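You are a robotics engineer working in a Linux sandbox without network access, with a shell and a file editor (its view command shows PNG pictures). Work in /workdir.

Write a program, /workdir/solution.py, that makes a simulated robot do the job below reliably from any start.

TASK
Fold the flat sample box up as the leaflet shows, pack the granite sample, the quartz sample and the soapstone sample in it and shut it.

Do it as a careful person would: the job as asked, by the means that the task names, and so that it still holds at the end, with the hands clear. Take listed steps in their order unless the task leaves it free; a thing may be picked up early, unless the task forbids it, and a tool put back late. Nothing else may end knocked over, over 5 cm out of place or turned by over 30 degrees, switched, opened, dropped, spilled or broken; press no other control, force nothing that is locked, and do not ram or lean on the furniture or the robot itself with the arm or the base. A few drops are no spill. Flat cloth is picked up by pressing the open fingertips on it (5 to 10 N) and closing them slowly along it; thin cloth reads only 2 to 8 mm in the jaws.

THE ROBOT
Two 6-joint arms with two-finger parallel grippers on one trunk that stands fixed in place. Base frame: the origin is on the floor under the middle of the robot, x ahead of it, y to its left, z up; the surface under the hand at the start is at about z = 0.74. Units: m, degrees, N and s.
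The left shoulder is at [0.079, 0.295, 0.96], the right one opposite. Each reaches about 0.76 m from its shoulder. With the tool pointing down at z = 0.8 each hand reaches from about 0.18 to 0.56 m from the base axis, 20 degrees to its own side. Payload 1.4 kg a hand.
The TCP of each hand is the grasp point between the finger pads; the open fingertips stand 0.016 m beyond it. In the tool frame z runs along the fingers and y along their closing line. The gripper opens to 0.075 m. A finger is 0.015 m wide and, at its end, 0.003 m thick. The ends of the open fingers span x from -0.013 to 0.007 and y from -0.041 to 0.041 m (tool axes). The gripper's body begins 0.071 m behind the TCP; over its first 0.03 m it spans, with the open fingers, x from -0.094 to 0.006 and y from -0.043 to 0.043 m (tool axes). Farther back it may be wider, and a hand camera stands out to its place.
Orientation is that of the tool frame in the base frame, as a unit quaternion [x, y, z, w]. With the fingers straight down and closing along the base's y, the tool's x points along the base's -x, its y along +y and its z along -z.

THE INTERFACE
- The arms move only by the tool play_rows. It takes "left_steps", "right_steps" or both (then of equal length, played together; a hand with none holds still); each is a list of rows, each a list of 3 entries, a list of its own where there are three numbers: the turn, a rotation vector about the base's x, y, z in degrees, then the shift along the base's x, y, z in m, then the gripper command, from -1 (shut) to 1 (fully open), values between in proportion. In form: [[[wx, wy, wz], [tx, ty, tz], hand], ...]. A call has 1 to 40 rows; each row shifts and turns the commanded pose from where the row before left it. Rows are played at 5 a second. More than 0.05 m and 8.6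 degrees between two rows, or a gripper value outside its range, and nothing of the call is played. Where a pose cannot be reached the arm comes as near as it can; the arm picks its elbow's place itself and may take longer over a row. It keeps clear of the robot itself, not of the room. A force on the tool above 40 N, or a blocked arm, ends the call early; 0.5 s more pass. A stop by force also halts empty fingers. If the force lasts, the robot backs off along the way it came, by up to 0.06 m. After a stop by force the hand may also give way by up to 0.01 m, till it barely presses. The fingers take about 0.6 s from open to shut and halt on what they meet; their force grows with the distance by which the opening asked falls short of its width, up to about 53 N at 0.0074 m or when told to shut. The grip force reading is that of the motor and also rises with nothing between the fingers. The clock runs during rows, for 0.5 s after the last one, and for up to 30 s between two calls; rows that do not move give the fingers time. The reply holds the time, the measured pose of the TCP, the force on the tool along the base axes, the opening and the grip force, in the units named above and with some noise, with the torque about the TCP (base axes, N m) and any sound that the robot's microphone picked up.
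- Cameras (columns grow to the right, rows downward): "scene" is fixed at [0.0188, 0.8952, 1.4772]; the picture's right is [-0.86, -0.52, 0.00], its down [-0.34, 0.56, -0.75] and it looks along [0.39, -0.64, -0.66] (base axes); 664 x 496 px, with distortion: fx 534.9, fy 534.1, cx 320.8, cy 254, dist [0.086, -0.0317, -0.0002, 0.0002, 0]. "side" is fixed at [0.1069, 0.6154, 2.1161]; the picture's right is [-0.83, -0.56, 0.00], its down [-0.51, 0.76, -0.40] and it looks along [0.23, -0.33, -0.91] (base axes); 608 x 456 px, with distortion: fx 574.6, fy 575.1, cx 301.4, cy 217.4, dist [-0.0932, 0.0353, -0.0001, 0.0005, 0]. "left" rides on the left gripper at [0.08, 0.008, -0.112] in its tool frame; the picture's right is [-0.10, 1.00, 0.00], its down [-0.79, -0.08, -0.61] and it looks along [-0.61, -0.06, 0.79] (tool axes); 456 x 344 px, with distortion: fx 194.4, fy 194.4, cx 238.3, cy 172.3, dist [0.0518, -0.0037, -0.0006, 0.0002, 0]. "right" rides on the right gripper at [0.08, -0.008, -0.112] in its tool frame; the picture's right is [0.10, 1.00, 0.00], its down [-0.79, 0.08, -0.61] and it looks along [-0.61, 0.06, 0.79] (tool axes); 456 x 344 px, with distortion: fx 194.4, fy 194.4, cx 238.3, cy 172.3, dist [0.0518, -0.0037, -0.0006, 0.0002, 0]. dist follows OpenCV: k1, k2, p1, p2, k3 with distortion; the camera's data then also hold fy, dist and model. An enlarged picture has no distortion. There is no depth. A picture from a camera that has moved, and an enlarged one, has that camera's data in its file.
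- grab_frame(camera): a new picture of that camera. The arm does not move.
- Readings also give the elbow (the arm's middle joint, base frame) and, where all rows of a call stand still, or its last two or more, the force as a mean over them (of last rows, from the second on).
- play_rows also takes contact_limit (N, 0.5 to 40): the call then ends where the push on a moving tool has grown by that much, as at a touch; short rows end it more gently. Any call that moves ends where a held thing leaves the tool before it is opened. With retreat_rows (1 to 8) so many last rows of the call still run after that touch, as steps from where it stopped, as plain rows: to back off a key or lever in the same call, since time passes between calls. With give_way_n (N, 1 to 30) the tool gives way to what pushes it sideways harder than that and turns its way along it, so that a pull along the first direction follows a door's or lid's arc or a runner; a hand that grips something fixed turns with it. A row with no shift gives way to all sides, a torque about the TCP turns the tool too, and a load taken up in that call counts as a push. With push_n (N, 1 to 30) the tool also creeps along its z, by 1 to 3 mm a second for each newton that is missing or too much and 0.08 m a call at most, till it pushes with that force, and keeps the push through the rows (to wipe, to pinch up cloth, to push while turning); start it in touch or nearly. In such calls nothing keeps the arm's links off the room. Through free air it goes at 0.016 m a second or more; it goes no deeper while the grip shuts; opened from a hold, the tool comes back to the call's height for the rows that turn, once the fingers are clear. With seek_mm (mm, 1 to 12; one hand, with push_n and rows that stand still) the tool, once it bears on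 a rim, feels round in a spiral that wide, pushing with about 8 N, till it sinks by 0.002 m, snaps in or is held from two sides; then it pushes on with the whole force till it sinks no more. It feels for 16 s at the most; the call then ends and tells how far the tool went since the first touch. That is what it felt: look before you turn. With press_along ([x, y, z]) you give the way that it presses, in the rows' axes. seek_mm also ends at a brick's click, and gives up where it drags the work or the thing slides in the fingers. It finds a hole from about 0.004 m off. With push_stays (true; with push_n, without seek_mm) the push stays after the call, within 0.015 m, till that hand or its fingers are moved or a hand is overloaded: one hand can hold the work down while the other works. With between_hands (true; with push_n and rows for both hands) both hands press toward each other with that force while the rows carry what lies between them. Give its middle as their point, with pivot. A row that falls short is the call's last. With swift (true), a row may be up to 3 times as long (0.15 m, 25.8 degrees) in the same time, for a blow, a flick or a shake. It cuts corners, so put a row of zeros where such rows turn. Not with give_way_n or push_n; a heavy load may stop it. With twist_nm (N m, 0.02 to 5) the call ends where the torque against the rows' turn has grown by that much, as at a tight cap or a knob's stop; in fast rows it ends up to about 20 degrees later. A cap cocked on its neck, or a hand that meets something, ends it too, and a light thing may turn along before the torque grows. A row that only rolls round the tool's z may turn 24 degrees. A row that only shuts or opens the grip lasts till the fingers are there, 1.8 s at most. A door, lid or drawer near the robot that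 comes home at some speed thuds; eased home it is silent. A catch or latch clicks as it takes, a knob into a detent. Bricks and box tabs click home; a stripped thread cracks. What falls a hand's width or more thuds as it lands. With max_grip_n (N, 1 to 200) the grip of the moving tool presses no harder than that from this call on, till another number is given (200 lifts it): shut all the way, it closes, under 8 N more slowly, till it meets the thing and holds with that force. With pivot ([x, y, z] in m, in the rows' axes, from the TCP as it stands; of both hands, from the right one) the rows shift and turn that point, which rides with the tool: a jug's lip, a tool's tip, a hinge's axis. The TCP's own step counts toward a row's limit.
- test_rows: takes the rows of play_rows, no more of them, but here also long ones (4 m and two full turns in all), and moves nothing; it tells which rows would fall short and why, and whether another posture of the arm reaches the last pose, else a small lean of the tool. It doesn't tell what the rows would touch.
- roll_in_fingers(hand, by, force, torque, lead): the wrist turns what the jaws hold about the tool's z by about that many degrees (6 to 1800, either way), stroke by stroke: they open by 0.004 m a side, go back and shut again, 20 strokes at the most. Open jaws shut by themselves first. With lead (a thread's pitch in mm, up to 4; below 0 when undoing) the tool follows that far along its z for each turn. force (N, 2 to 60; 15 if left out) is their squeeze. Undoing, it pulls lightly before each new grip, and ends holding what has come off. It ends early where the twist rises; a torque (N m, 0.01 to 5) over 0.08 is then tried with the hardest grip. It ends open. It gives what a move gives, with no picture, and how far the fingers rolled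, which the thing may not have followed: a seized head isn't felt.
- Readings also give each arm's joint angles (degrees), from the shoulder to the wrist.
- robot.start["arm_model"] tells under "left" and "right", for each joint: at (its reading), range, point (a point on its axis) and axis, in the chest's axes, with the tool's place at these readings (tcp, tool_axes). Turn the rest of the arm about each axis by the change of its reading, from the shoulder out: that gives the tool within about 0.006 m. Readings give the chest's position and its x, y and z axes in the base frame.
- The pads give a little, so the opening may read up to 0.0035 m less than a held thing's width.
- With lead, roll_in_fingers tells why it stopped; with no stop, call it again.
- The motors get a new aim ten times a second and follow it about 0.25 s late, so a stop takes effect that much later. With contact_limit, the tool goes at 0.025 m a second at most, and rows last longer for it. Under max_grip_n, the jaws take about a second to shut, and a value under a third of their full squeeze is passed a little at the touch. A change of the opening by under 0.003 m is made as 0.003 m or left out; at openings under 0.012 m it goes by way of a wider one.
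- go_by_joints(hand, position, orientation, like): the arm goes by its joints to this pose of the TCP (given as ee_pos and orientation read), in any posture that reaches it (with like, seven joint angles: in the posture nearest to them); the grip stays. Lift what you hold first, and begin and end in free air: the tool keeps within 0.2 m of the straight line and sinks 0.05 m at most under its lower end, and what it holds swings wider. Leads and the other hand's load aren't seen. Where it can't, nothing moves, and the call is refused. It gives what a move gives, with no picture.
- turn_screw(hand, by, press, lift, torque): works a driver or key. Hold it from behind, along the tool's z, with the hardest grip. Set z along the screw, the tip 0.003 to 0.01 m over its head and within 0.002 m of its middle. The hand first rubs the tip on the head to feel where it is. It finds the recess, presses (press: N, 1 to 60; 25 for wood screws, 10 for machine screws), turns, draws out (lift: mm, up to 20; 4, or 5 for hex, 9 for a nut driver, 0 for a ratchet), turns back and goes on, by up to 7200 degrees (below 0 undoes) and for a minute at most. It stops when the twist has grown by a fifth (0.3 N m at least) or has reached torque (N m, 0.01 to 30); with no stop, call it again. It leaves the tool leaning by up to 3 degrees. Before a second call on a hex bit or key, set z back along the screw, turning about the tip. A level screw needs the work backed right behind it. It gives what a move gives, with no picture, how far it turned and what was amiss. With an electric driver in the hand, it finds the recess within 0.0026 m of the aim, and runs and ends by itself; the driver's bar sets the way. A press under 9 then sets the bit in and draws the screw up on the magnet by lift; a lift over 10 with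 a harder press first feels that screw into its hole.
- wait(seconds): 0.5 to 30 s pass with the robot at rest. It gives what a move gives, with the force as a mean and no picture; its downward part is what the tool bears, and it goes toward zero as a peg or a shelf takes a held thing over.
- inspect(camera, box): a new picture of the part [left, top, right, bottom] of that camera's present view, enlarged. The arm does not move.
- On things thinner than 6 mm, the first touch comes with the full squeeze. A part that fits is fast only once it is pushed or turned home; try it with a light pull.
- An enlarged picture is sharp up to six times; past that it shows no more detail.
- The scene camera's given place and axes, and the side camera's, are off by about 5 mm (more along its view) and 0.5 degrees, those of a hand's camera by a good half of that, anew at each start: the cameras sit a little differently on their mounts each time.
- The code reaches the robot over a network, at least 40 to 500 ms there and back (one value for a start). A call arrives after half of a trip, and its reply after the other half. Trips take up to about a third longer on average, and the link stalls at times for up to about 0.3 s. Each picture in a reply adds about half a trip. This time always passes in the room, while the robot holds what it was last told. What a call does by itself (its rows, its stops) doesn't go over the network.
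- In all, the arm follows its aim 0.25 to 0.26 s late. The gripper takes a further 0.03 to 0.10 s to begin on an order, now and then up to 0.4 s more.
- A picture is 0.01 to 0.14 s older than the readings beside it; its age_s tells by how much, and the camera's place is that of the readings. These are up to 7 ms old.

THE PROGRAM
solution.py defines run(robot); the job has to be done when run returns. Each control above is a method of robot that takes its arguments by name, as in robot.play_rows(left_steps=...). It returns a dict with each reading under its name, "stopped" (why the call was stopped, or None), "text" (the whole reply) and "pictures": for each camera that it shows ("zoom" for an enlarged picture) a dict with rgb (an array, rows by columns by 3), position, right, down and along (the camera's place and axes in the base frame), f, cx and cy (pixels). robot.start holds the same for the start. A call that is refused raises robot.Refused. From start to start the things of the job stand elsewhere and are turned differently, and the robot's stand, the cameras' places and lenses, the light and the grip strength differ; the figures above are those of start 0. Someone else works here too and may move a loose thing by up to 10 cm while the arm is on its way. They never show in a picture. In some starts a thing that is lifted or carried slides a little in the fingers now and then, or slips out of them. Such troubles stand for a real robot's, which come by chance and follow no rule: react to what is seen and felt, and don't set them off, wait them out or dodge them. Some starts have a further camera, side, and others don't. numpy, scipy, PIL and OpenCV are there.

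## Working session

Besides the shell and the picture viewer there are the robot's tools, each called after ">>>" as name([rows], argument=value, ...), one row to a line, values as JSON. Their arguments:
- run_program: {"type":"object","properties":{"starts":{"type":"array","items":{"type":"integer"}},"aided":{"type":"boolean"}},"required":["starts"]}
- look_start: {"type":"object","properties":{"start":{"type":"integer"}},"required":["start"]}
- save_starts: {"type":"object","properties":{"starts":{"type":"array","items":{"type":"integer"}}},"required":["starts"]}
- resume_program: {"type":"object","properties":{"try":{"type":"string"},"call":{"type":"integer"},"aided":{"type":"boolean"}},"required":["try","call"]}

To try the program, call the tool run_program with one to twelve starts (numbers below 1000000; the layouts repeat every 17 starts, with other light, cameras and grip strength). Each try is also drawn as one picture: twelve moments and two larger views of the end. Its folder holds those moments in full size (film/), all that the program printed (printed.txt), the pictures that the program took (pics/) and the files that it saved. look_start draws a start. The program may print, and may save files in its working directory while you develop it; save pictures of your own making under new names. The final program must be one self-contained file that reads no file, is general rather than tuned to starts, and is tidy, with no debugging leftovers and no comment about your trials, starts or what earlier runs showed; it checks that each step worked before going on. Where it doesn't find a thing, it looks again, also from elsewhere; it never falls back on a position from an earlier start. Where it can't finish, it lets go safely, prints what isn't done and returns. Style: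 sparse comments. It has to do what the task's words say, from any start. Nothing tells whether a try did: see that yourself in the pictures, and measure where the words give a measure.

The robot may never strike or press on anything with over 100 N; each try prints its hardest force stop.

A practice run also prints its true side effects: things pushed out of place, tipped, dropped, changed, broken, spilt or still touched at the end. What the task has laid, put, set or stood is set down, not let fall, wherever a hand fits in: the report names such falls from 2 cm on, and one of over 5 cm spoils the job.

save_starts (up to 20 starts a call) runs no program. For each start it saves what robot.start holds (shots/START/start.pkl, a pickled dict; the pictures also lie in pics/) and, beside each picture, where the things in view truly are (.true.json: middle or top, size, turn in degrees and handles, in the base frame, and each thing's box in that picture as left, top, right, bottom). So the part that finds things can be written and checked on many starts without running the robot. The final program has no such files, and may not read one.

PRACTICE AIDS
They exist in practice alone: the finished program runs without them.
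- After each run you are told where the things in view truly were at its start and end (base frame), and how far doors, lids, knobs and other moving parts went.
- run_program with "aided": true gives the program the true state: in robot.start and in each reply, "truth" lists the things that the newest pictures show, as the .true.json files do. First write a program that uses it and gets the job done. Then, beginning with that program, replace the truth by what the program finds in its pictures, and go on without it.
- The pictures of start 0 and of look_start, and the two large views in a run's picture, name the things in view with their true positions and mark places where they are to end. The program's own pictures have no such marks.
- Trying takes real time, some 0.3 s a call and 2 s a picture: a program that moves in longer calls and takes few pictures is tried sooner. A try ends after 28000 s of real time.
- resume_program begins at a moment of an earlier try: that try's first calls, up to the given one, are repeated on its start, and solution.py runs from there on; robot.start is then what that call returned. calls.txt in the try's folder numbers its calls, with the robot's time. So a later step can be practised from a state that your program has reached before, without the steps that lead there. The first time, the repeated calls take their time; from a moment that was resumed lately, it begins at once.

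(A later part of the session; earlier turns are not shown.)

>>> run_program(starts=[2,4,5,6,7,8,9,10], aided=true)

```text
start 2: the program ran to its end; ended at 1153 s after 630 calls; force stops 0; side effects: none; picture: runs/084_start2/film.png
truly, at the start (base frame, m): flat sample box middle [0.386, 0.197, 0.741], turned -98.0 degrees; granite sample middle [0.401, -0.163, 0.764], turned 94.0 degrees; flat sample box inside top [0.388, 0.197, 0.743], turned -98.0 degrees; quartz sample middle [0.399, -0.085, 0.764], turned 89.0 degrees; soapstone sample middle [0.397, -0.007, 0.764], turned 93.0 degrees; flat sample box left side middle [0.402, 0.314, 0.741], turned to 0.0 degrees (shut 90.0, open 0.0); stone sample board middle [0.399, -0.085, 0.747], turned 92.0 degrees; flat sample box front wall middle [0.284, 0.212, 0.741], turned to -0.0 degrees (shut 90.0, open 0.0); flat sample box left front ear middle [0.298, 0.329, 0.741], turned to -0.0 degrees (shut 90.0, open 0.0); flat sample box wall top middle [0.259, 0.215, 0.741], turned to -0.0 degrees (shut 90.0, open 0.0); flat sample box inner wall middle [0.235, 0.218, 0.741], turned to 0.0 degrees (shut 90.0, open 0.0); flat sample box back wall middle [0.488, 0.183, 0.741], turned to -0.0 degrees (shut 90.0, open 0.0); flat sample box left back ear middle [0.504, 0.3, 0.741], turned to 0.0 degrees (shut 90.0, open 0.0); flat sample box right side middle [0.37, 0.08, 0.741], turned to 0.0 degrees (shut 90.0, open 0.0); flat sample box right front ear middle [0.265, 0.095, 0.741], turned to -0.0 degrees (shut 90.0, open 0.0); flat sample box right back ear middle [0.471, 0.066, 0.741], turned to 0.0 degrees (shut 90.0, open 0.0)
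truly, at the end (base frame, m): flat sample box middle [0.385, 0.362, 0.741], turned -179.0 degrees; granite sample middle [0.327, 0.356, 0.753], turned 180.0 degrees; flat sample box inside top [0.385, 0.361, 0.743], turned -179.0 degrees; quartz sample middle [0.436, 0.362, 0.753], turned 0.0 degrees; soapstone sample middle [0.381, 0.349, 0.753], turned -180.0 degrees; flat sample box right front ear middle [0.315, 0.44, 0.763], turned to 89.5 degrees (shut 90.0, open 0.0); flat sample box wall top middle [0.384, 0.441, 0.784], turned to 93.1 degrees (shut 90.0, open 0.0); flat sample box right side middle [0.288, 0.361, 0.763], turned to 89.6 degrees (shut 90.0, open 0.0); flat sample box right lid wing middle [0.293, 0.356, 0.765], turned to 89.9 degrees (shut 90.0, open 0.0); flat sample box front wall middle [0.384, 0.444, 0.763], turned to 89.3 degrees (shut 90.0, open 0.0); flat sample box inner wall middle [0.384, 0.437, 0.763], turned to 85.9 degrees (shut 90.0, open 0.0); flat sample box lid flap middle [0.384, 0.432, 0.761], turned to 84.3 degrees (shut 90.0, open 0.0); flat sample box lid middle [0.385, 0.355, 0.781], turned to 95.2 degrees (shut 90.0, open 0.0); flat sample box left front ear middle [0.453, 0.441, 0.763], turned to 89.6 degrees (shut 90.0, open 0.0); stone sample board middle [0.399, -0.085, 0.747], turned 92.0 degrees; flat sample box right back ear middle [0.313, 0.283, 0.763], turned to 89.3 degrees (shut 90.0, open 0.0)
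truly, parts that move: flat sample box left side turns from 90 (shut) to 0 (open) degrees: 0 at the start, 0 to 144.4 on the way, 90.9 at the end; flat sample box front wall turns from 90 (shut) to 0 (open) degrees: -0 at the start, -8.1 to 90.9 on the way, 89.3 at the end; flat sample box left front ear turns from 90 (shut) to 0 (open) degrees: -0 at the start, -23.1 to 156.3 on the way, 89.6 at the end; flat sample box wall top turns from 90 (shut) to 0 (open) degrees: -0 at the start, -0 to 93.6 on the way, 93.1 at the end; flat sample box inner wall turns from 90 (shut) to 0 (open) degrees: 0 at the start, 0 to 108.9 on the way, 85.9 at the end; flat sample box back wall turns from 90 (shut) to 0 (open) degrees: -0 at the start, -0.8 to 90.7 on the way, 87.2 at the end; flat sample box left back ear turns from 90 (shut) to 0 (open) degrees: 0 at the start, -23.1 to 152.4 on the way, 89.4 at the end; flat sample box right side turns from 90 (shut) to 0 (open) degrees: 0 at the start, 0 to 151.3 on the way, 89.6 at the end
DONE

start 4: the program ran to its end; ended at 1384 s after 755 calls; force stops 2, the hardest at 40 N; side effects: none; picture: runs/084_start4/film.png
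truly, at the start (base frame, m): flat sample box middle [0.419, 0.265, 0.741], turned -108.0 degrees; granite sample middle [0.484, -0.012, 0.764], turned -104.0 degrees; flat sample box inside top [0.42, 0.264, 0.743], turned -108.0 degrees; quartz sample middle [0.462, -0.086, 0.764], turned -109.0 degrees; soapstone sample middle [0.441, -0.161, 0.764], turned -105.0 degrees; flat sample box right front ear middle [0.282, 0.185, 0.741], turned to -0.0 degrees (shut 90.0, open 0.0); flat sample box right side middle [0.383, 0.152, 0.741], turned to 0.0 degrees (shut 90.0, open 0.0); flat sample box front wall middle [0.32, 0.296, 0.741], turned to -0.0 degrees (shut 90.0, open 0.0); flat sample box wall top middle [0.297, 0.304, 0.741], turned to -0.0 degrees (shut 90.0, open 0.0); flat sample box inner wall middle [0.273, 0.311, 0.741], turned to -0.0 degrees (shut 90.0, open 0.0); flat sample box right back ear middle [0.48, 0.121, 0.741], turned to 0.0 degrees (shut 90.0, open 0.0); flat sample box back wall middle [0.517, 0.233, 0.741], turned to -0.0 degrees (shut 90.0, open 0.0); flat sample box left front ear middle [0.354, 0.409, 0.741], turned to -0.0 degrees (shut 90.0, open 0.0); flat sample box left side middle [0.455, 0.377, 0.741], turned to 0.0 degrees (shut 90.0, open 0.0); flat sample box right lid wing middle [0.58, 0.099, 0.741], turned to 0.0 degrees (shut 90.0, open 0.0); flat sample box left back ear middle [0.552, 0.346, 0.741], turned to 0.0 degrees (shut 90.0, open 0.0)
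truly, at the end (base frame, m): flat sample box middle [0.388, 0.369, 0.742], turned -177.0 degrees; granite sample middle [0.484, -0.012, 0.764], turned -104.0 degrees; flat sample box inside top [0.389, 0.368, 0.743], turned -177.0 degrees; quartz sample middle [0.462, -0.086, 0.764], turned -109.0 degrees; soapstone sample middle [0.441, -0.161, 0.764], turned -105.0 degrees; flat sample box right front ear middle [0.309, 0.443, 0.769], turned to 89.4 degrees (shut 90.0, open 0.0); flat sample box inner wall middle [0.379, 0.519, 0.752], turned to 0.9 degrees (shut 90.0, open 0.0); flat sample box right side middle [0.287, 0.363, 0.763], turned to 76.9 degrees (shut 90.0, open 0.0); flat sample box wall top middle [0.381, 0.497, 0.743], turned to 22.3 degrees (shut 90.0, open 0.0); flat sample box front wall middle [0.382, 0.472, 0.741], turned to -0.0 degrees (shut 90.0, open 0.0); stone sample board middle [0.462, -0.086, 0.747], turned -106.0 degrees; flat sample box right back ear middle [0.316, 0.285, 0.768], turned to 86.5 degrees (shut 90.0, open 0.0); flat sample box left front ear middle [0.481, 0.48, 0.763], turned to 2.1 degrees (shut 90.0, open 0.0)
truly, parts that move: flat sample box right front ear turns from 90 (shut) to 0 (open) degrees: -0 at the start, -10.2 to 159.9 on the way, 89.4 at the end; flat sample box right side turns from 90 (shut) to 0 (open) degrees: 0 at the start, 0 to 139.7 on the way, 76.9 at the end; flat sample box front wall turns from 90 (shut) to 0 (open) degrees: -0 at the start, -9.1 to 2.8 on the way, -0 at the end; flat sample box wall top turns from 90 (shut) to 0 (open) degrees: -0 at the start, -0 to 46.7 on the way, 22.3 at the end; flat sample box inner wall turns from 90 (shut) to 0 (open) degrees: -0 at the start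, -0 to 14 on the way, 0.9 at the end; flat sample box right back ear turns from 90 (shut) to 0 (open) degrees: 0 at the start, -10.2 to 154.7 on the way, 86.5 at the end; flat sample box back wall turns from 90 (shut) to 0 (open) degrees: -0 at the start, -4.9 to 11.2 on the way, 0 at the end; flat sample box left front ear turns from 90 (shut) to 0 (open) degrees: -0 at the start, -35.4 to 16.8 on the way, 2.1 at the end
GAVE UP the front wall does not come up

start 5: the program ran to its end; ended at 1173 s after 667 calls; force stops 1, the hardest at 40 N; side effects: none; picture: runs/084_start5/film.png
truly, at the start (base frame, m): flat sample box middle [0.427, 0.203, 0.741], turned -82.0 degrees; granite sample middle [0.448, -0.008, 0.764], turned -106.0 degrees; flat sample box inside top [0.429, 0.203, 0.743], turned -82.0 degrees; quartz sample middle [0.424, -0.082, 0.764], turned -111.0 degrees; soapstone sample middle [0.4, -0.157, 0.764], turned -107.0 degrees; stone sample board middle [0.424, -0.082, 0.747], turned -108.0 degrees; flat sample box wall top middle [0.3, 0.186, 0.741], turned to -0.0 degrees (shut 90.0, open 0.0); flat sample box inner wall middle [0.276, 0.182, 0.741], turned to 0.0 degrees (shut 90.0, open 0.0); flat sample box front wall middle [0.325, 0.189, 0.741], turned to -0.0 degrees (shut 90.0, open 0.0); flat sample box right front ear middle [0.339, 0.072, 0.741], turned to -0.0 degrees (shut 90.0, open 0.0); flat sample box right side middle [0.443, 0.086, 0.741], turned to 0.0 degrees (shut 90.0, open 0.0); flat sample box left front ear middle [0.307, 0.306, 0.741], turned to -0.0 degrees (shut 90.0, open 0.0); flat sample box left side middle [0.411, 0.32, 0.741], turned to 0.0 degrees (shut 90.0, open 0.0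); flat sample box back wall middle [0.53, 0.217, 0.741], turned to -0.0 degrees (shut 90.0, open 0.0); flat sample box right back ear middle [0.545, 0.1, 0.741], turned to 0.0 degrees (shut 90.0, open 0.0); flat sample box left back ear middle [0.513, 0.334, 0.741], turned to 0.0 degrees (shut 90.0, open 0.0)
truly, at the end (base frame, m): flat sample box middle [0.364, 0.379, 0.741], turned -178.0 degrees; granite sample middle [0.305, 0.377, 0.753], turned -177.0 degrees; flat sample box inside top [0.364, 0.378, 0.743], turned -178.0 degrees; quartz sample middle [0.416, 0.38, 0.753], turned -178.0 degrees; soapstone sample middle [0.358, 0.37, 0.753], turned -178.0 degrees; flat sample box right front ear middle [0.291, 0.455, 0.763], turned to 89.5 degrees (shut 90.0, open 0.0); flat sample box wall top middle [0.36, 0.458, 0.784], turned to 93.9 degrees (shut 90.0, open 0.0); flat sample box right side middle [0.267, 0.375, 0.763], turned to 89.7 degrees (shut 90.0, open 0.0); flat sample box right lid wing middle [0.271, 0.37, 0.765], turned to 87.6 degrees (shut 90.0, open 0.0); flat sample box front wall middle [0.36, 0.461, 0.763], turned to 89.4 degrees (shut 90.0, open 0.0); flat sample box inner wall middle [0.36, 0.454, 0.763], turned to 85.8 degrees (shut 90.0, open 0.0); flat sample box lid flap middle [0.361, 0.45, 0.761], turned to 83.4 degrees (shut 90.0, open 0.0); flat sample box lid middle [0.364, 0.372, 0.781], turned to 95.3 degrees (shut 90.0, open 0.0); flat sample box left front ear middle [0.43, 0.461, 0.763], turned to 89.5 degrees (shut 90.0, open 0.0); flat sample box right back ear middle [0.295, 0.298, 0.763], turned to 89.3 degrees (shut 90.0, open 0.0); flat sample box back wall middle [0.367, 0.297, 0.763], turned to 87.2 degrees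 (shut 90.0, open 0.0)
truly, parts that move: flat sample box wall top turns from 90 (shut) to 0 (open) degrees: -0 at the start, -0 to 97.9 on the way, 93.9 at the end; flat sample box inner wall turns from 90 (shut) to 0 (open) degrees: 0 at the start, 0 to 109.6 on the way, 85.8 at the end; flat sample box front wall turns from 90 (shut) to 0 (open) degrees: -0 at the start, -7.5 to 91.8 on the way, 89.4 at the end; flat sample box right front ear turns from 90 (shut) to 0 (open) degrees: -0 at the start, -27.9 to 168.7 on the way, 89.5 at the end; flat sample box right side turns from 90 (shut) to 0 (open) degrees: 0 at the start, 0 to 146.5 on the way, 89.7 at the end; flat sample box left front ear turns from 90 (shut) to 0 (open) degrees: -0 at the start, -23.1 to 157.4 on the way, 89.5 at the end; flat sample box left side turns from 90 (shut) to 0 (open) degrees: 0 at the start, 0 to 144.5 on the way, 89.7 at the end; flat sample box back wall turns from 90 (shut) to 0 (open) degrees: -0 at the start, -0.4 to 90.7 on the way, 87.2 at the end
DONE

start 6: the program ran to its end; ended at 1379 s after 667 calls; force stops 0; side effects: none; picture: runs/084_start6/film.png
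truly, at the start (base frame, m): flat sample box middle [0.481, 0.151, 0.741], turned -65.0 degrees; granite sample middle [0.425, -0.078, 0.764], turned -89.0 degrees; flat sample box inside top [0.482, 0.151, 0.743], turned -65.0 degrees; quartz sample middle [0.424, -0.156, 0.764], turned -94.0 degrees; soapstone sample middle [0.423, -0.234, 0.764], turned -90.0 degrees; flat sample box inner wall middle [0.343, 0.085, 0.741], turned to 0.0 degrees (shut 90.0, open 0.0); flat sample box wall top middle [0.365, 0.096, 0.741], turned to -0.0 degrees (shut 90.0, open 0.0); stone sample board middle [0.424, -0.156, 0.747], turned -91.0 degrees; flat sample box front wall middle [0.387, 0.106, 0.741], turned to -0.0 degrees (shut 90.0, open 0.0); flat sample box left front ear middle [0.335, 0.212, 0.741], turned to -0.0 degrees (shut 90.0, open 0.0); flat sample box right front ear middle [0.436, -0.001, 0.741], turned to -0.0 degrees (shut 90.0, open 0.0); flat sample box left side middle [0.43, 0.257, 0.741], turned to 0.0 degrees (shut 90.0, open 0.0); flat sample box right side middle [0.531, 0.044, 0.741], turned to 0.0 degrees (shut 90.0, open 0.0); flat sample box back wall middle [0.574, 0.195, 0.741], turned to -0.0 degrees (shut 90.0, open 0.0); flat sample box left back ear middle [0.523, 0.301, 0.741], turned to 0.0 degrees (shut 90.0, open 0.0); flat sample box right back ear middle [0.624, 0.088, 0.741], turned to 0.0 degrees (shut 90.0, open 0.0)
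truly, at the end (base frame, m): flat sample box middle [0.421, 0.335, 0.741], turned -179.0 degrees; granite sample middle [0.425, -0.078, 0.764], turned -89.0 degrees; flat sample box inside top [0.421, 0.334, 0.743], turned -179.0 degrees; quartz sample middle [0.424, -0.156, 0.764], turned -94.0 degrees; soapstone sample middle [0.423, -0.234, 0.764], turned -90.0 degrees; flat sample box right front ear middle [0.327, 0.438, 0.763], turned to 12.5 degrees (shut 90.0, open 0.0); stone sample board middle [0.424, -0.156, 0.747], turned -91.0 degrees; flat sample box right side middle [0.323, 0.334, 0.763], turned to 84.5 degrees (shut 90.0, open 0.0); flat sample box inner wall middle [0.419, 0.488, 0.743], turned to 1.1 degrees (shut 90.0, open 0.0); flat sample box wall top middle [0.419, 0.463, 0.742], turned to 1.0 degrees (shut 90.0, open 0.0); flat sample box front wall middle [0.42, 0.439, 0.742], turned to 0.3 degrees (shut 90.0, open 0.0); flat sample box right back ear middle [0.348, 0.257, 0.765], turned to 91.9 degrees (shut 90.0, open 0.0); flat sample box left front ear middle [0.494, 0.416, 0.768], turned to 88.4 degrees (shut 90.0, open 0.0)
truly, parts that move: flat sample box inner wall turns from 90 (shut) to 0 (open) degrees: 0 at the start, 0 to 12.9 on the way, 1.1 at the end; flat sample box wall top turns from 90 (shut) to 0 (open) degrees: -0 at the start, -0 to 11.1 on the way, 1 at the end; flat sample box front wall turns from 90 (shut) to 0 (open) degrees: -0 at the start, -5.9 to 2.1 on the way, 0.3 at the end; flat sample box left front ear turns from 90 (shut) to 0 (open) degrees: -0 at the start, -10.1 to 157.5 on the way, 88.4 at the end; flat sample box right front ear turns from 90 (shut) to 0 (open) degrees: -0 at the start, -22.5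 to 28.3 on the way, 12.5 at the end; flat sample box left side turns from 90 (shut) to 0 (open) degrees: 0 at the start, 0 to 139.2 on the way, 78 at the end; flat sample box right side turns from 90 (shut) to 0 (open) degrees: 0 at the start, 0 to 144.3 on the way, 84.5 at the end; flat sample box back wall turns from 90 (shut) to 0 (open) degrees: -0 at the start, -5.3 to 19.4 on the way, 3.7 at the end
GAVE UP the inner wall does not come down

start 7: the program ran to its end; ended at 1330 s after 638 calls; force stops 0; side effects: none; picture: runs/084_start7/film.png
truly, at the start (base frame, m): flat sample box middle [0.379, 0.18, 0.741], turned -76.0 degrees; granite sample middle [0.416, -0.199, 0.764], turned 114.0 degrees; flat sample box inside top [0.38, 0.18, 0.743], turned -76.0 degrees; quartz sample middle [0.388, -0.126, 0.764], turned 109.0 degrees; soapstone sample middle [0.359, -0.054, 0.764], turned 113.0 degrees; stone sample board middle [0.388, -0.126, 0.747], turned 112.0 degrees; flat sample box front wall middle [0.279, 0.154, 0.741], turned to -0.0 degrees (shut 90.0, open 0.0); flat sample box left side middle [0.349, 0.295, 0.741], turned to 0.0 degrees (shut 90.0, open 0.0); flat sample box wall top middle [0.255, 0.148, 0.741], turned to -0.0 degrees (shut 90.0, open 0.0); flat sample box left front ear middle [0.247, 0.268, 0.741], turned to -0.0 degrees (shut 90.0, open 0.0); flat sample box inner wall middle [0.231, 0.142, 0.741], turned to 0.0 degrees (shut 90.0, open 0.0); flat sample box back wall middle [0.479, 0.206, 0.741], turned to -0.0 degrees (shut 90.0, open 0.0); flat sample box right side middle [0.408, 0.066, 0.741], turned to 0.0 degrees (shut 90.0, open 0.0); flat sample box right front ear middle [0.306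, 0.04, 0.741], turned to -0.0 degrees (shut 90.0, open 0.0); flat sample box left back ear middle [0.449, 0.32, 0.741], turned to 0.0 degrees (shut 90.0, open 0.0); flat sample box right back ear middle [0.507, 0.091, 0.741], turned to 0.0 degrees (shut 90.0, open 0.0)
truly, at the end (base frame, m): flat sample box middle [0.388, 0.336, 0.741], turned 179.0 degrees; granite sample middle [0.329, 0.327, 0.753], turned -2.0 degrees; flat sample box inside top [0.388, 0.334, 0.743], turned 179.0 degrees; quartz sample middle [0.437, 0.321, 0.753], turned 179.0 degrees; soapstone sample middle [0.382, 0.325, 0.753], turned 179.0 degrees; flat sample box right front ear middle [0.32, 0.416, 0.763], turned to 89.5 degrees (shut 90.0, open 0.0); flat sample box wall top middle [0.39, 0.415, 0.784], turned to 94.6 degrees (shut 90.0, open 0.0); flat sample box right side middle [0.292, 0.338, 0.763], turned to 89.7 degrees (shut 90.0, open 0.0); flat sample box right lid wing middle [0.296, 0.333, 0.765], turned to 88.2 degrees (shut 90.0, open 0.0); flat sample box front wall middle [0.39, 0.418, 0.763], turned to 89.4 degrees (shut 90.0, open 0.0); flat sample box inner wall middle [0.389, 0.411, 0.763], turned to 84.4 degrees (shut 90.0, open 0.0); flat sample box lid flap middle [0.389, 0.406, 0.761], turned to 84.3 degrees (shut 90.0, open 0.0); stone sample board middle [0.388, -0.126, 0.747], turned 112.0 degrees; flat sample box lid middle [0.388, 0.329, 0.781], turned to 95.2 degrees (shut 90.0, open 0.0); flat sample box left front ear middle [0.459, 0.414, 0.763], turned to 89.5 degrees (shut 90.0, open 0.0); flat sample box right back ear middle [0.315, 0.259, 0.763], turned to 89.3 degrees (shut 90.0, open 0.0)
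truly, parts that move: flat sample box front wall turns from 90 (shut) to 0 (open) degrees: -0 at the start, -8.5 to 90.9 on the way, 89.4 at the end; flat sample box left side turns from 90 (shut) to 0 (open) degrees: 0 at the start, 0 to 142.7 on the way, 89.7 at the end; flat sample box wall top turns from 90 (shut) to 0 (open) degrees: -0 at the start, -0 to 95 on the way, 94.6 at the end; flat sample box left front ear turns from 90 (shut) to 0 (open) degrees: -0 at the start, -18.4 to 155.6 on the way, 89.5 at the end; flat sample box inner wall turns from 90 (shut) to 0 (open) degrees: 0 at the start, 0 to 110.4 on the way, 84.4 at the end; flat sample box back wall turns from 90 (shut) to 0 (open) degrees: -0 at the start, -0.6 to 90.9 on the way, 87.2 at the end; flat sample box right side turns from 90 (shut) to 0 (open) degrees: 0 at the start, 0 to 143.7 on the way, 89.7 at the end; flat sample box right front ear turns from 90 (shut) to 0 (open) degrees: -0 at the start, -20.7 to 166.5 on the way, 89.5 at the end
DONE

start 8: the program ran to its end; ended at 1216 s after 546 calls; force stops 0; side effects: none; picture: runs/084_start8/film.png
truly, at the start (base frame, m): flat sample box middle [0.424, 0.183, 0.741], turned -85.0 degrees; granite sample middle [0.473, -0.099, 0.764], turned 10.0 degrees; flat sample box inside top [0.426, 0.183, 0.743], turned -85.0 degrees; quartz sample middle [0.55, -0.088, 0.764], turned 5.0 degrees; soapstone sample middle [0.627, -0.077, 0.764], turned 9.0 degrees; flat sample box front wall middle [0.321, 0.173, 0.741], turned to -0.0 degrees (shut 90.0, open 0.0); flat sample box left side middle [0.413, 0.3, 0.741], turned to 0.0 degrees (shut 90.0, open 0.0); flat sample box wall top middle [0.297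, 0.171, 0.741], turned to -0.0 degrees (shut 90.0, open 0.0); flat sample box left front ear middle [0.309, 0.29, 0.741], turned to -0.0 degrees (shut 90.0, open 0.0); flat sample box inner wall middle [0.272, 0.169, 0.741], turned to -0.0 degrees (shut 90.0, open 0.0); flat sample box right front ear middle [0.33, 0.055, 0.741], turned to -0.0 degrees (shut 90.0, open 0.0); flat sample box back wall middle [0.527, 0.192, 0.741], turned to -0.0 degrees (shut 90.0, open 0.0); flat sample box left back ear middle [0.516, 0.309, 0.741], turned to 0.0 degrees (shut 90.0, open 0.0); flat sample box right side middle [0.435, 0.065, 0.741], turned to 0.0 degrees (shut 90.0, open 0.0); stone sample board middle [0.55, -0.088, 0.747], turned 8.0 degrees; flat sample box right back ear middle [0.537, 0.075, 0.741], turned to 0.0 degrees (shut 90.0, open 0.0)
truly, at the end (base frame, m): flat sample box middle [0.327, 0.423, 0.741], turned -155.0 degrees; granite sample middle [0.473, -0.099, 0.764], turned 10.0 degrees; flat sample box inside top [0.328, 0.421, 0.743], turned -155.0 degrees; quartz sample middle [0.55, -0.088, 0.764], turned 5.0 degrees; soapstone sample middle [0.627, -0.077, 0.764], turned 9.0 degrees; flat sample box inner wall middle [0.283, 0.516, 0.793], turned to 72.5 degrees (shut 90.0, open 0.0); flat sample box wall top middle [0.278, 0.526, 0.774], turned to 13.0 degrees (shut 90.0, open 0.0); flat sample box right front ear middle [0.226, 0.466, 0.767], turned to 80.6 degrees (shut 90.0, open 0.0); flat sample box front wall middle [0.286, 0.51, 0.757], turned to 43.9 degrees (shut 90.0, open 0.0); flat sample box left front ear middle [0.358, 0.53, 0.767], turned to 78.5 degrees (shut 90.0, open 0.0); flat sample box right side middle [0.238, 0.38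, 0.763], turned to 81.7 degrees (shut 90.0, open 0.0); flat sample box left side middle [0.418, 0.466, 0.763], turned to 80.7 degrees (shut 90.0, open 0.0); flat sample box right back ear middle [0.295, 0.312, 0.766], turned to 72.4 degrees (shut 90.0, open 0.0); flat sample box left back ear middle [0.43, 0.384, 0.767], turned to 87.1 degrees (shut 90.0, open 0.0); flat sample box back wall middle [0.372, 0.33, 0.743], turned to 4.6 degrees (shut 90.0, open 0.0); flat sample box lid middle [0.414, 0.241, 0.75], turned to -0.5 degrees (shut 90.0, open 0.0)
truly, parts that move: flat sample box front wall turns from 90 (shut) to 0 (open) degrees: -0 at the start, -8.1 to 91.3 on the way, 43.9 at the end; flat sample box left side turns from 90 (shut) to 0 (open) degrees: 0 at the start, 0 to 142.4 on the way, 80.7 at the end; flat sample box wall top turns from 90 (shut) to 0 (open) degrees: -0 at the start, -8.4 to 74 on the way, 13 at the end; flat sample box left front ear turns from 90 (shut) to 0 (open) degrees: -0 at the start, -17.6 to 154.8 on the way, 78.5 at the end; flat sample box inner wall turns from 90 (shut) to 0 (open) degrees: -0 at the start, -0 to 122.2 on the way, 72.5 at the end; flat sample box right front ear turns from 90 (shut) to 0 (open) degrees: -0 at the start, -22.8 to 163.5 on the way, 80.6 at the end; flat sample box back wall turns from 90 (shut) to 0 (open) degrees: -0 at the start, -2.9 to 24.4 on the way, 4.6 at the end; flat sample box left back ear turns from 90 (shut) to 0 (open) degrees: 0 at the start, -17.5 to 154.9 on the way, 87.1 at the end
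GAVE UP the inner wall does not come down

start 9: the program ran to its end; ended at 1238 s after 655 calls; force stops 0; side effects: none; picture: runs/084_start9/film.png
truly, at the start (base frame, m): flat sample box middle [0.433, 0.241, 0.741], turned 25.0 degrees; granite sample middle [0.39, -0.161, 0.764], turned 47.0 degrees; flat sample box inside top [0.433, 0.242, 0.743], turned 25.0 degrees; quartz sample middle [0.445, -0.106, 0.764], turned 42.0 degrees; soapstone sample middle [0.501, -0.051, 0.764], turned 46.0 degrees; flat sample box left side middle [0.326, 0.191, 0.741], turned to 0.0 degrees (shut 90.0, open 0.0); stone sample board middle [0.445, -0.106, 0.747], turned 45.0 degrees; flat sample box left front ear middle [0.371, 0.095, 0.741], turned to -0.0 degrees (shut 90.0, open 0.0); flat sample box left back ear middle [0.283, 0.284, 0.741], turned to 0.0 degrees (shut 90.0, open 0.0); flat sample box front wall middle [0.477, 0.147, 0.741], turned to -0.0 degrees (shut 90.0, open 0.0); flat sample box back wall middle [0.39, 0.334, 0.741], turned to -0.0 degrees (shut 90.0, open 0.0); flat sample box wall top middle [0.488, 0.125, 0.741], turned to -0.0 degrees (shut 90.0, open 0.0); flat sample box left lid wing middle [0.249, 0.38, 0.741], turned to 0.0 degrees (shut 90.0, open 0.0); flat sample box inner wall middle [0.498, 0.103, 0.741], turned to 0.0 degrees (shut 90.0, open 0.0); flat sample box lid middle [0.348, 0.423, 0.741], turned to -0.0 degrees (shut 90.0, open 0.0); flat sample box right side middle [0.54, 0.291, 0.741], turned to 0.0 degrees (shut 90.0, open 0.0)
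truly, at the end (base frame, m): flat sample box middle [0.394, 0.323, 0.741], turned 172.0 degrees; granite sample middle [0.334, 0.323, 0.753], turned -8.0 degrees; flat sample box inside top [0.393, 0.321, 0.743], turned 172.0 degrees; quartz sample middle [0.445, 0.313, 0.753], turned -8.0 degrees; soapstone sample middle [0.389, 0.316, 0.753], turned -8.0 degrees; flat sample box right front ear middle [0.336, 0.41, 0.763], turned to 89.5 degrees (shut 90.0, open 0.0); flat sample box right side middle [0.298, 0.336, 0.763], turned to 89.8 degrees (shut 90.0, open 0.0); flat sample box right lid wing middle [0.302, 0.331, 0.765], turned to 90.8 degrees (shut 90.0, open 0.0); flat sample box wall top middle [0.404, 0.401, 0.784], turned to 94.9 degrees (shut 90.0, open 0.0); flat sample box front wall middle [0.405, 0.404, 0.763], turned to 89.4 degrees (shut 90.0, open 0.0); flat sample box inner wall middle [0.404, 0.397, 0.763], turned to 84.1 degrees (shut 90.0, open 0.0); flat sample box lid flap middle [0.403, 0.393, 0.761], turned to 84.3 degrees (shut 90.0, open 0.0); flat sample box lid middle [0.393, 0.316, 0.781], turned to 95.2 degrees (shut 90.0, open 0.0); stone sample board middle [0.445, -0.106, 0.747], turned 45.0 degrees; flat sample box right back ear middle [0.312, 0.255, 0.763], turned to 89.3 degrees (shut 90.0, open 0.0); flat sample box left front ear middle [0.473, 0.391, 0.763], turned to 89.5 degrees (shut 90.0, open 0.0)
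truly, parts that move: flat sample box left side turns from 90 (shut) to 0 (open) degrees: 0 at the start, 0 to 145.3 on the way, 89.8 at the end; flat sample box left front ear turns from 90 (shut) to 0 (open) degrees: -0 at the start, -19.9 to 155.1 on the way, 89.5 at the end; flat sample box left back ear turns from 90 (shut) to 0 (open) degrees: 0 at the start, -20.2 to 152.8 on the way, 85.8 at the end; flat sample box front wall turns from 90 (shut) to 0 (open) degrees: -0 at the start, -7.6 to 90.9 on the way, 89.4 at the end; flat sample box back wall turns from 90 (shut) to 0 (open) degrees: -0 at the start, -2 to 90.7 on the way, 87.2 at the end; flat sample box wall top turns from 90 (shut) to 0 (open) degrees: -0 at the start, -0 to 95.1 on the way, 94.9 at the end; flat sample box left lid wing turns from 90 (shut) to 0 (open) degrees: 0 at the start, 0 to 166.1 on the way, 92.6 at the end; flat sample box inner wall turns from 90 (shut) to 0 (open) degrees: 0 at the start, 0 to 110.1 on the way, 84.1 at the end
DONE

start 10: the program ran to its end; ended at 913 s after 431 calls; force stops 0; side effects: none; picture: runs/084_start10/film.png
truly, at the start (base frame, m): flat sample box middle [0.441, 0.18, 0.741], turned -87.0 degrees; granite sample middle [0.319, -0.104, 0.764], turned -1.0 degrees; flat sample box inside top [0.443, 0.181, 0.743], turned -87.0 degrees; quartz sample middle [0.397, -0.108, 0.764], turned -6.0 degrees; soapstone sample middle [0.475, -0.112, 0.764], turned -2.0 degrees; flat sample box wall top middle [0.313, 0.174, 0.741], turned to -0.0 degrees (shut 90.0, open 0.0); flat sample box inner wall middle [0.289, 0.173, 0.741], turned to 0.0 degrees (shut 90.0, open 0.0); flat sample box front wall middle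 [0.338, 0.176, 0.741], turned to -0.0 degrees (shut 90.0, open 0.0); flat sample box right front ear middle [0.342, 0.058, 0.741], turned to -0.0 degrees (shut 90.0, open 0.0); flat sample box left front ear middle [0.33, 0.293, 0.741], turned to -0.0 degrees (shut 90.0, open 0.0); flat sample box right side middle [0.447, 0.062, 0.741], turned to 0.0 degrees (shut 90.0, open 0.0); flat sample box left side middle [0.436, 0.299, 0.741], turned to 0.0 degrees (shut 90.0, open 0.0); flat sample box back wall middle [0.544, 0.185, 0.741], turned to -0.0 degrees (shut 90.0, open 0.0); flat sample box right back ear middle [0.549, 0.068, 0.741], turned to 0.0 degrees (shut 90.0, open 0.0); stone sample board middle [0.397, -0.108, 0.747], turned -3.0 degrees; flat sample box left back ear middle [0.538, 0.303, 0.741], turned to 0.0 degrees (shut 90.0, open 0.0)
truly, at the end (base frame, m): flat sample box middle [0.412, 0.314, 0.742], turned -176.0 degrees; granite sample middle [0.319, -0.104, 0.764], turned -1.0 degrees; flat sample box inside top [0.412, 0.313, 0.743], turned -176.0 degrees; quartz sample middle [0.397, -0.108, 0.764], turned -6.0 degrees; soapstone sample middle [0.475, -0.112, 0.764], turned -2.0 degrees; flat sample box right front ear middle [0.334, 0.385, 0.767], turned to 95.2 degrees (shut 90.0, open 0.0); flat sample box inner wall middle [0.403, 0.467, 0.742], turned to 1.0 degrees (shut 90.0, open 0.0); flat sample box right side middle [0.312, 0.308, 0.763], turned to 80.9 degrees (shut 90.0, open 0.0); flat sample box wall top middle [0.404, 0.442, 0.742], turned to 0.8 degrees (shut 90.0, open 0.0); flat sample box front wall middle [0.406, 0.418, 0.742], turned to 0.0 degrees (shut 90.0, open 0.0); stone sample board middle [0.397, -0.108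, 0.747], turned -3.0 degrees; flat sample box left front ear middle [0.481, 0.399, 0.768], turned to 86.6 degrees (shut 90.0, open 0.0); scrap tray middle [0.6, -0.245, 0.753], turned -90.0 degrees; flat sample box right back ear middle [0.341, 0.231, 0.766], turned to 88.8 degrees (shut 90.0, open 0.0)
truly, parts that move: flat sample box wall top turns from 90 (shut) to 0 (open) degrees: -0 at the start, -0 to 3.2 on the way, 0.8 at the end; flat sample box inner wall turns from 90 (shut) to 0 (open) degrees: 0 at the start, 0 to 2.4 on the way, 1 at the end; flat sample box front wall turns from 90 (shut) to 0 (open) degrees: -0 at the start, -7.1 to 0.3 on the way, 0 at the end; flat sample box right front ear turns from 90 (shut) to 0 (open) degrees: -0 at the start, -15.1 to 167.6 on the way, 95.2 at the end; flat sample box left front ear turns from 90 (shut) to 0 (open) degrees: -0 at the start, -17.4 to 154.2 on the way, 86.6 at the end; flat sample box right side turns from 90 (shut) to 0 (open) degrees: 0 at the start, 0 to 141.6 on the way, 80.9 at the end; flat sample box left side turns from 90 (shut) to 0 (open) degrees: 0 at the start, 0 to 142.4 on the way, 78.6 at the end; flat sample box back wall turns from 90 (shut) to 0 (open) degrees: -0 at the start, -0.2 to 0.1 on the way, -0 at the end
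GAVE UP the left hand met too much resistance
```

```bash
cd /workdir && ./lg 084_start4 190 | cut -c1-190 | head -150
```

```text
#### 084_start4
locate ['0.77', '0.19']
  stone granite 0.56 err [0 1] -1 true [243 153 24] 0
  stone quartz 0.66 err [-2 0] 0 true [321 155 24] 0
  stone soapstone 0.55 err [-1 0] 0 true [398 158 24] 0
== checkpoint 0 find the blank (101s) call 21 t 22.8 | 
crease left left (0, 0, 1) 1.00
  bend left 0->36 #32 tip [-107 2 22] gap 61.2 sq 10 F [-6 -3 22] 38
  bend left 12->71 #43 tip [-98 10 27] gap 49.3 sq 1 F [-6 -4 23] 74
  bend left 32->93 #51 tip [-91 8 26] gap 44.8 sq 0 F [-5 -3 26] 92
   #61 play_rows STOP stopped in row 7 (left hand): the held thing left the tool {}
  bend left 42->122 #61 tip [-82 -6 16] gap 16.1 sq 2 F [-1 2 1] 116
   settle #67 bend [0.1 -11.5 -8.2]
  bend left 69->148 #74 tip [-62 7 21] gap 25.9 sq 4 F [-5 -4 26] 148
crease right left (0, 0, -1) 1.00
   relax #79 left [0.6 1.0 -2.7 3.9 3.5 -1.0]
  bend right 0->36 #92 tip [107 11 23] gap 58.8 sq 10 F [6 -2 24] 37
  bend right 15->74 #103 tip [98 10 27] gap 49.0 sq 0 F [7 -3 25] 74
   #116 play_rows STOP stopped in row 5 (left hand): the held thing left the tool {}
  bend right 36->145 #116 tip [86 4 16] gap 12.6 sq 1 F [0 2 1] 115
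== checkpoint 1 raise the side walls (331s) call 120 t 229.2 | left=85 lfe=-15 lbe=-15 right=77
bench [0.371 0.354 -188.000] 0.65 cost 0.27 
drag left ('left', 0, 0, -1) 18 18 [0.042 -0.089 79.751]
   relax #121 left [-0.4 2.0 -2.7 4.8 -2.6 1.6]
ears {'left front ear': -12, 'left back ear': 12, 'right front ear': 0, 'right back ear': 12} 0.88
  look #137 le 0.42 [-27 -6 0] -14/-15 sc 9 10 [-16] 
   settle #139 fold_ear [14.1 -2.2 22.9]
TROUBLE the left hand has come down on something
   at #139 left=65 lfe=-10 lbe=-15 right=76
locate ['0.74']
  stone granite 0.65 err [0 -1] -1 true [-174 342 24] 0
  stone quartz 0.66 err [-3 0] 0 true [-166 419 24] 0
  stone soapstone 0.55 err [2 -0] 1 true [-158 496 24] 0
ears {'left front ear': -12, 'left back ear': 12, 'right front ear': 0, 'right back ear': 12} 0.88
   relax #174 left [0.4 -1.6 2.9 -3.6 0.5 0.8]
  look #175 le 0.26 [-4 1 0] -9/-7 sc 6 7 [-12] 
   settle #179 fold_ear [5.2 3.9 -9.7]
  ear 154 #185 tip [-96 -56 20] gap 20.3 sq 0 F [-3 -2 -1] 2 105 76
  released #187 tip [-98 -78 24] gap 40.9 sq 0 F [3 5 1] 2 109 76
  look #190 lesc 0.44 [-4 1 0] 86/2 sc -0 3 [16] OFF left=-18 lfe=84
   settle #194 fold_ear [2.6 2.3 -13.0]
  ear 154 #200 tip [-98 40 21] gap 19.6 sq 0 F [-0 2 1] 2 104 76
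  released #202 tip [-106 85 25] gap 41.6 sq 0 F [2 -2 1] 6 107 76
  look #205 lesc 0.65 [-4 1 -1] 6/3 sc -1 7 [4] OFF left=-18 lfe=83
   settle #207 fold_ear [2.3 3.3 -13.6]
  ear 162 #213 tip [-89 52 16] gap 15.4 sq 0 F [4 2 0] 160 88 76
  released #215 tip [-83 94 16] gap 40.9 sq 0 F [2 -1 1] 90 80 76
   relax #219 left [0.1 -1.9 -0.7 2.9 0.7 0.8]
  look #220 le 0.32 [-7 2 -0] 0/1 sc 5 9 [-16] OFF left=-14 lfe=83
   settle #222 fold_ear [-7.1 -4.0 -10.2]
  ear 154 #228 tip [67 -111 25] gap 19.9 sq 0 F [4 -15 3] 48 80 100
  released #230 tip [84 -100 18] gap 40.6 sq 0 F [-1 -2 0] 50 80 92
  look #233 lesc 0.57 [-5 1 0] 27/26 sc 2 15 [32] OFF left=-14 lfe=83
   settle #235 fold_ear [-7.0 -2.4 -10.5]
  ear 162 #241 tip [92 -56 18] gap 14.3 sq 1 F [-1 -3 -1] 160 80 90
  released #243 tip [86 -90 20] gap 40.9 sq 0 F [2 3 1] 91 80 77
   relax #247 left [-2.0 0.0 -1.4 2.4 -1.3 -2.3]
   settle #250 fold_ear [-11.3 2.2 -7.8]
  ear 154 #256 tip [92 52 18] gap 20.3 sq 0 F [-2 2 1] 155 80 84
  released #258 tip [82 92 19] gap 41.3 sq 0 F [-3 -1 -2] 87 80 77
   relax #262 left [1.5 1.0 -2.0 1.3 1.3 2.2]
== checkpoint 2 fold the ears in (705s) call 265 t 524.0 | top=1 inner=1 left=80 lfe=2 lbe=90 right=77 rfe=90 rbe=87
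bench [0.371 0.366 -176.000] 0.65 cost 0.27 
drag left ('right', 0, 0, -1) 4 4 [-0.005 -0.010 -12.824]
   relax #266 left [1.4 0.1 0.0 0.2 0.2 1.2]
  look #267 le 0.56 [-8 3 0]   OFF left=-14 lfe=82 right=-6
front (15, -1) ('right', 0.074, 43, 1) 0.77
  propped #284 tip [69 64 20] gap 54.9 sq 0 F [1 -1 24] 80 89
  lifted #299 tip [-9 -133 75] gap 56.0 sq 4 F [-3 -12 1] 3 14 12
  look #302 lesc 0.52 [-3 1 -0] 5/0 -7/0 -5/1 sc 117 116 [0 0 0] OFF top=-7 inner=-6 left=-14 lfe=82
  lifted #315 tip [-7 -135 74] gap 56.0 sq 3 F [-1 -10 1] 3 12 11
   #316 play_rows STOP stopped in row 6 (right hand): the force on the tool passed its limit at 40 N {}
TROUBLE the left hand met too much resistance
   at #316 left=80 lfe=2 lbe=90 right=89 rfe=90 rbe=87
   relax #322 right [1.5 -2.0 -0.5 0.7 1.1 1.4]
locate ['0.69']
  stone granite 0.57 err [-0 1] -1 true [-101 376 24] 0
  stone quartz 0.70 err [-3 1] 2 true [-77 449 24] 0
  stone soapstone 0.60 err [2 1] 0 true [-54 523 24] 0
bench [0.371 0.366 -176.000] 0.65 cost 0.27 
drag left ('right', 0, 0, 1) 2 2 [0.001 -0.005 -2.388]
  look #345 le 0.66 [-10 2 -1]   OFF lfe=88
front (15, -1) ('right', 0.074, 43, 1) 0.75
   relax #355 right [0.0 0.1 0.4 -2.3 -0.7 -0.3]
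  propped #361 tip [65 67 22] gap 55.6 sq 5 F [1 1 23] 80 92
  lifted #376 tip [-8 -135 75] gap 55.6 sq 3 F [-3 -10 0] 3 13 12
  look #379 lesc 0.40 [-6 0 0] 10/1 -4/1 -3/1 sc 114 109 [0 8 8] OFF front=9 lfe=88
  lifted #392 tip [-6 -132 77] gap 55.6 sq 3 F [-1 -11 1] 3 13 12
  look #395 lesc 0.50 [-5 2 -0] 10/1 -5/1 -4/1 sc 117 114 [0 8 8] OFF front=9 top=-6 lfe=88
  lifted #408 tip [-11 -134 76] gap 55.6 sq 3 F [-1 -10 1] 3 14 13
TROUBLE the front wall does not come up
   at #411 back=1 left=80 lfe=2 lbe=90 right=92 rfe=90 rbe=87
locate ['0.72']
  stone granite 0.58 err [-0 3] -0 true [-104 380 24] 0
  stone quartz 0.65 err [-3 1] 0 true [-83 454 24] 0
  stone soapstone 0.61 err [2 -0] 2 true [-64 530 24] 0
bench [0.371 0.366 -176.000] 0.65 cost 0.27 
drag left ('right', 0, 0, 1) 2 2 [0.014 0.004 -4.856]
  look #440 le 0.58 [-10 2 -0]   OFF lfe=95
front (15, -1) ('right', 0.074, 43, 1) 0.70
  propped #457 tip [66 66 23] gap 54.9 sq 0 F [2 2 24] 80 89
  lifted #472 tip [-9 -134 77] gap 55.6 sq 3 F [-4 -12 0] 3 12 11
  look #475 lesc 0.59 [-4 1 -0] 4/0 -6/1 -4/1 sc 118 117 [0 0 0] OFF top=-6 lfe=95
  lifted #488 tip [-6 -136 73] gap 56.0 sq 4 F [-1 -11 0] 3 12 11
  lifted #504 tip [-8 -135 75] gap 56.0 sq 4 F [-4 -13 -0] 3 14 12
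TROUBLE the front wall does not come up
   at #507 left=80 lfe=2 lbe=90 right=89 rfe=90 rbe=86
   relax #513 right [-1.4 -0.9 -0.3 1.4 -0.4 -0.7]
locate ['0.70']
  stone granite 0.65 err [0 -1] -0 true [-96 377 24] 0
  stone quartz 0.69 err [-2 0] 0 true [-74 451 24] 0
  stone soapstone 0.62 err [2 -1] 0 true [-53 526 24] 0
bench [0.371 0.366 -176.000] 0.65 cost 0.27 
drag left ('right', 0, 0, 1) 2 2 [0.019 -0.001 -4.182]
  look #536 le 0.60 [-11 3 -0]   OFF lfe=96
front (15, -1) ('right', 0.074, 43, 1) 0.75
  propped #553 tip [69 62 23] gap 54.6 sq 0 F [-1 0 24] 80 89
  lifted #568 tip [-8 -131 76] gap 55.6 sq 3 F [-2 -11 -1] 3 19 14
   #569 play_rows STOP stopped in row 6 (right hand): the force on the tool passed its limit at 40 N {}
TROUBLE the left hand met too much resistance
   at #569 top=5 left=80 lfe=2 lbe=90 right=88 rfe=90 rbe=86
   relax #575 right [1.9 -2.1 -0.3 0.6 1.2 1.5]
locate ['0.68']
  stone granite 0.63 err [0 4] 0 true [-85 380 24] 0
  stone quartz 0.72 err [-3 2] 1 true [-58 452 24] 0
  stone soapstone 0.61 err [1 2] -0 true [-32 526 24] 0
front (15, -1) ('right', 0.074, 43, 1) 0.69
   relax #598 right [0.1 -0.7 1.5 -2.7 -1.0 -0.5]
   settle #600 prop_wall [-0.1 1.9 -6.8]
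  propped #605 tip [67 65 23] gap 56.0 sq 5 F [3 4 23] 80 92
  lifted #620 tip [-4 -124 74] gap 55.3 sq 2 F [-3 -9 -1] 3 34 14
  look #623 lesc 0.61 [-4 1 0] 10/1 -4/14 -3/1 sc 115 117 [0 8 8] OFF front=9 top=-18 lfe=98
  lifted #634 tip [-3 -114 75] gap 55.3 sq 2 F [-1 -8 -1] 3 47 12
  lifted #650 tip [-3 -113 75] gap 55.3 sq 2 F [1 -7 -1] 3 45 10
TROUBLE the front wall does not come up
   at #653 top=22 inner=1 left=80 lfe=2 lbe=90 right=92 rfe=90 rbe=86
   relax #659 right [-1.3 -0.9 -1.2 2.0 -0.0 -0.6]
locate ['0.71']
  look #680 rileleleleleleririscsi 0.74 [-4 0 -1]   OFF top=-14 inner=9 lfe=96
  stone granite 0.66 err [1 6] -0 true [-79 383 24] 0
  stone quartz 0.70 err [-2 2] 0 true [-54 456 24] 0
  stone soapstone 0.63 err [2 1] -1 true [-30 530 24] 0
bench [0.371 0.366 -176.000] 0.63 cost 0.46 
drag left ('right', 0, 0, 1) 2 2 [0.018 0.001 -1.554]
  look #682 le 0.64 [-11 2 -1]   OFF top=-14 inner=9 lfe=96
front (15, -1) ('right', 0.074, 43, 1) 0.63
   relax #692 right [-0.6 -0.6 1.4 -2.2 -1.8 -1.1]
   settle #694 prop_wall [-5.3 6.2 -3.5]
  propped #699 tip [68 66 22] gap 54.2 sq 0 F [3 3 24] 80 89
  lifted #714 tip [-3 -112 76] gap 54.9 sq 2 F [-3 -7 -0] 3 44 9
```

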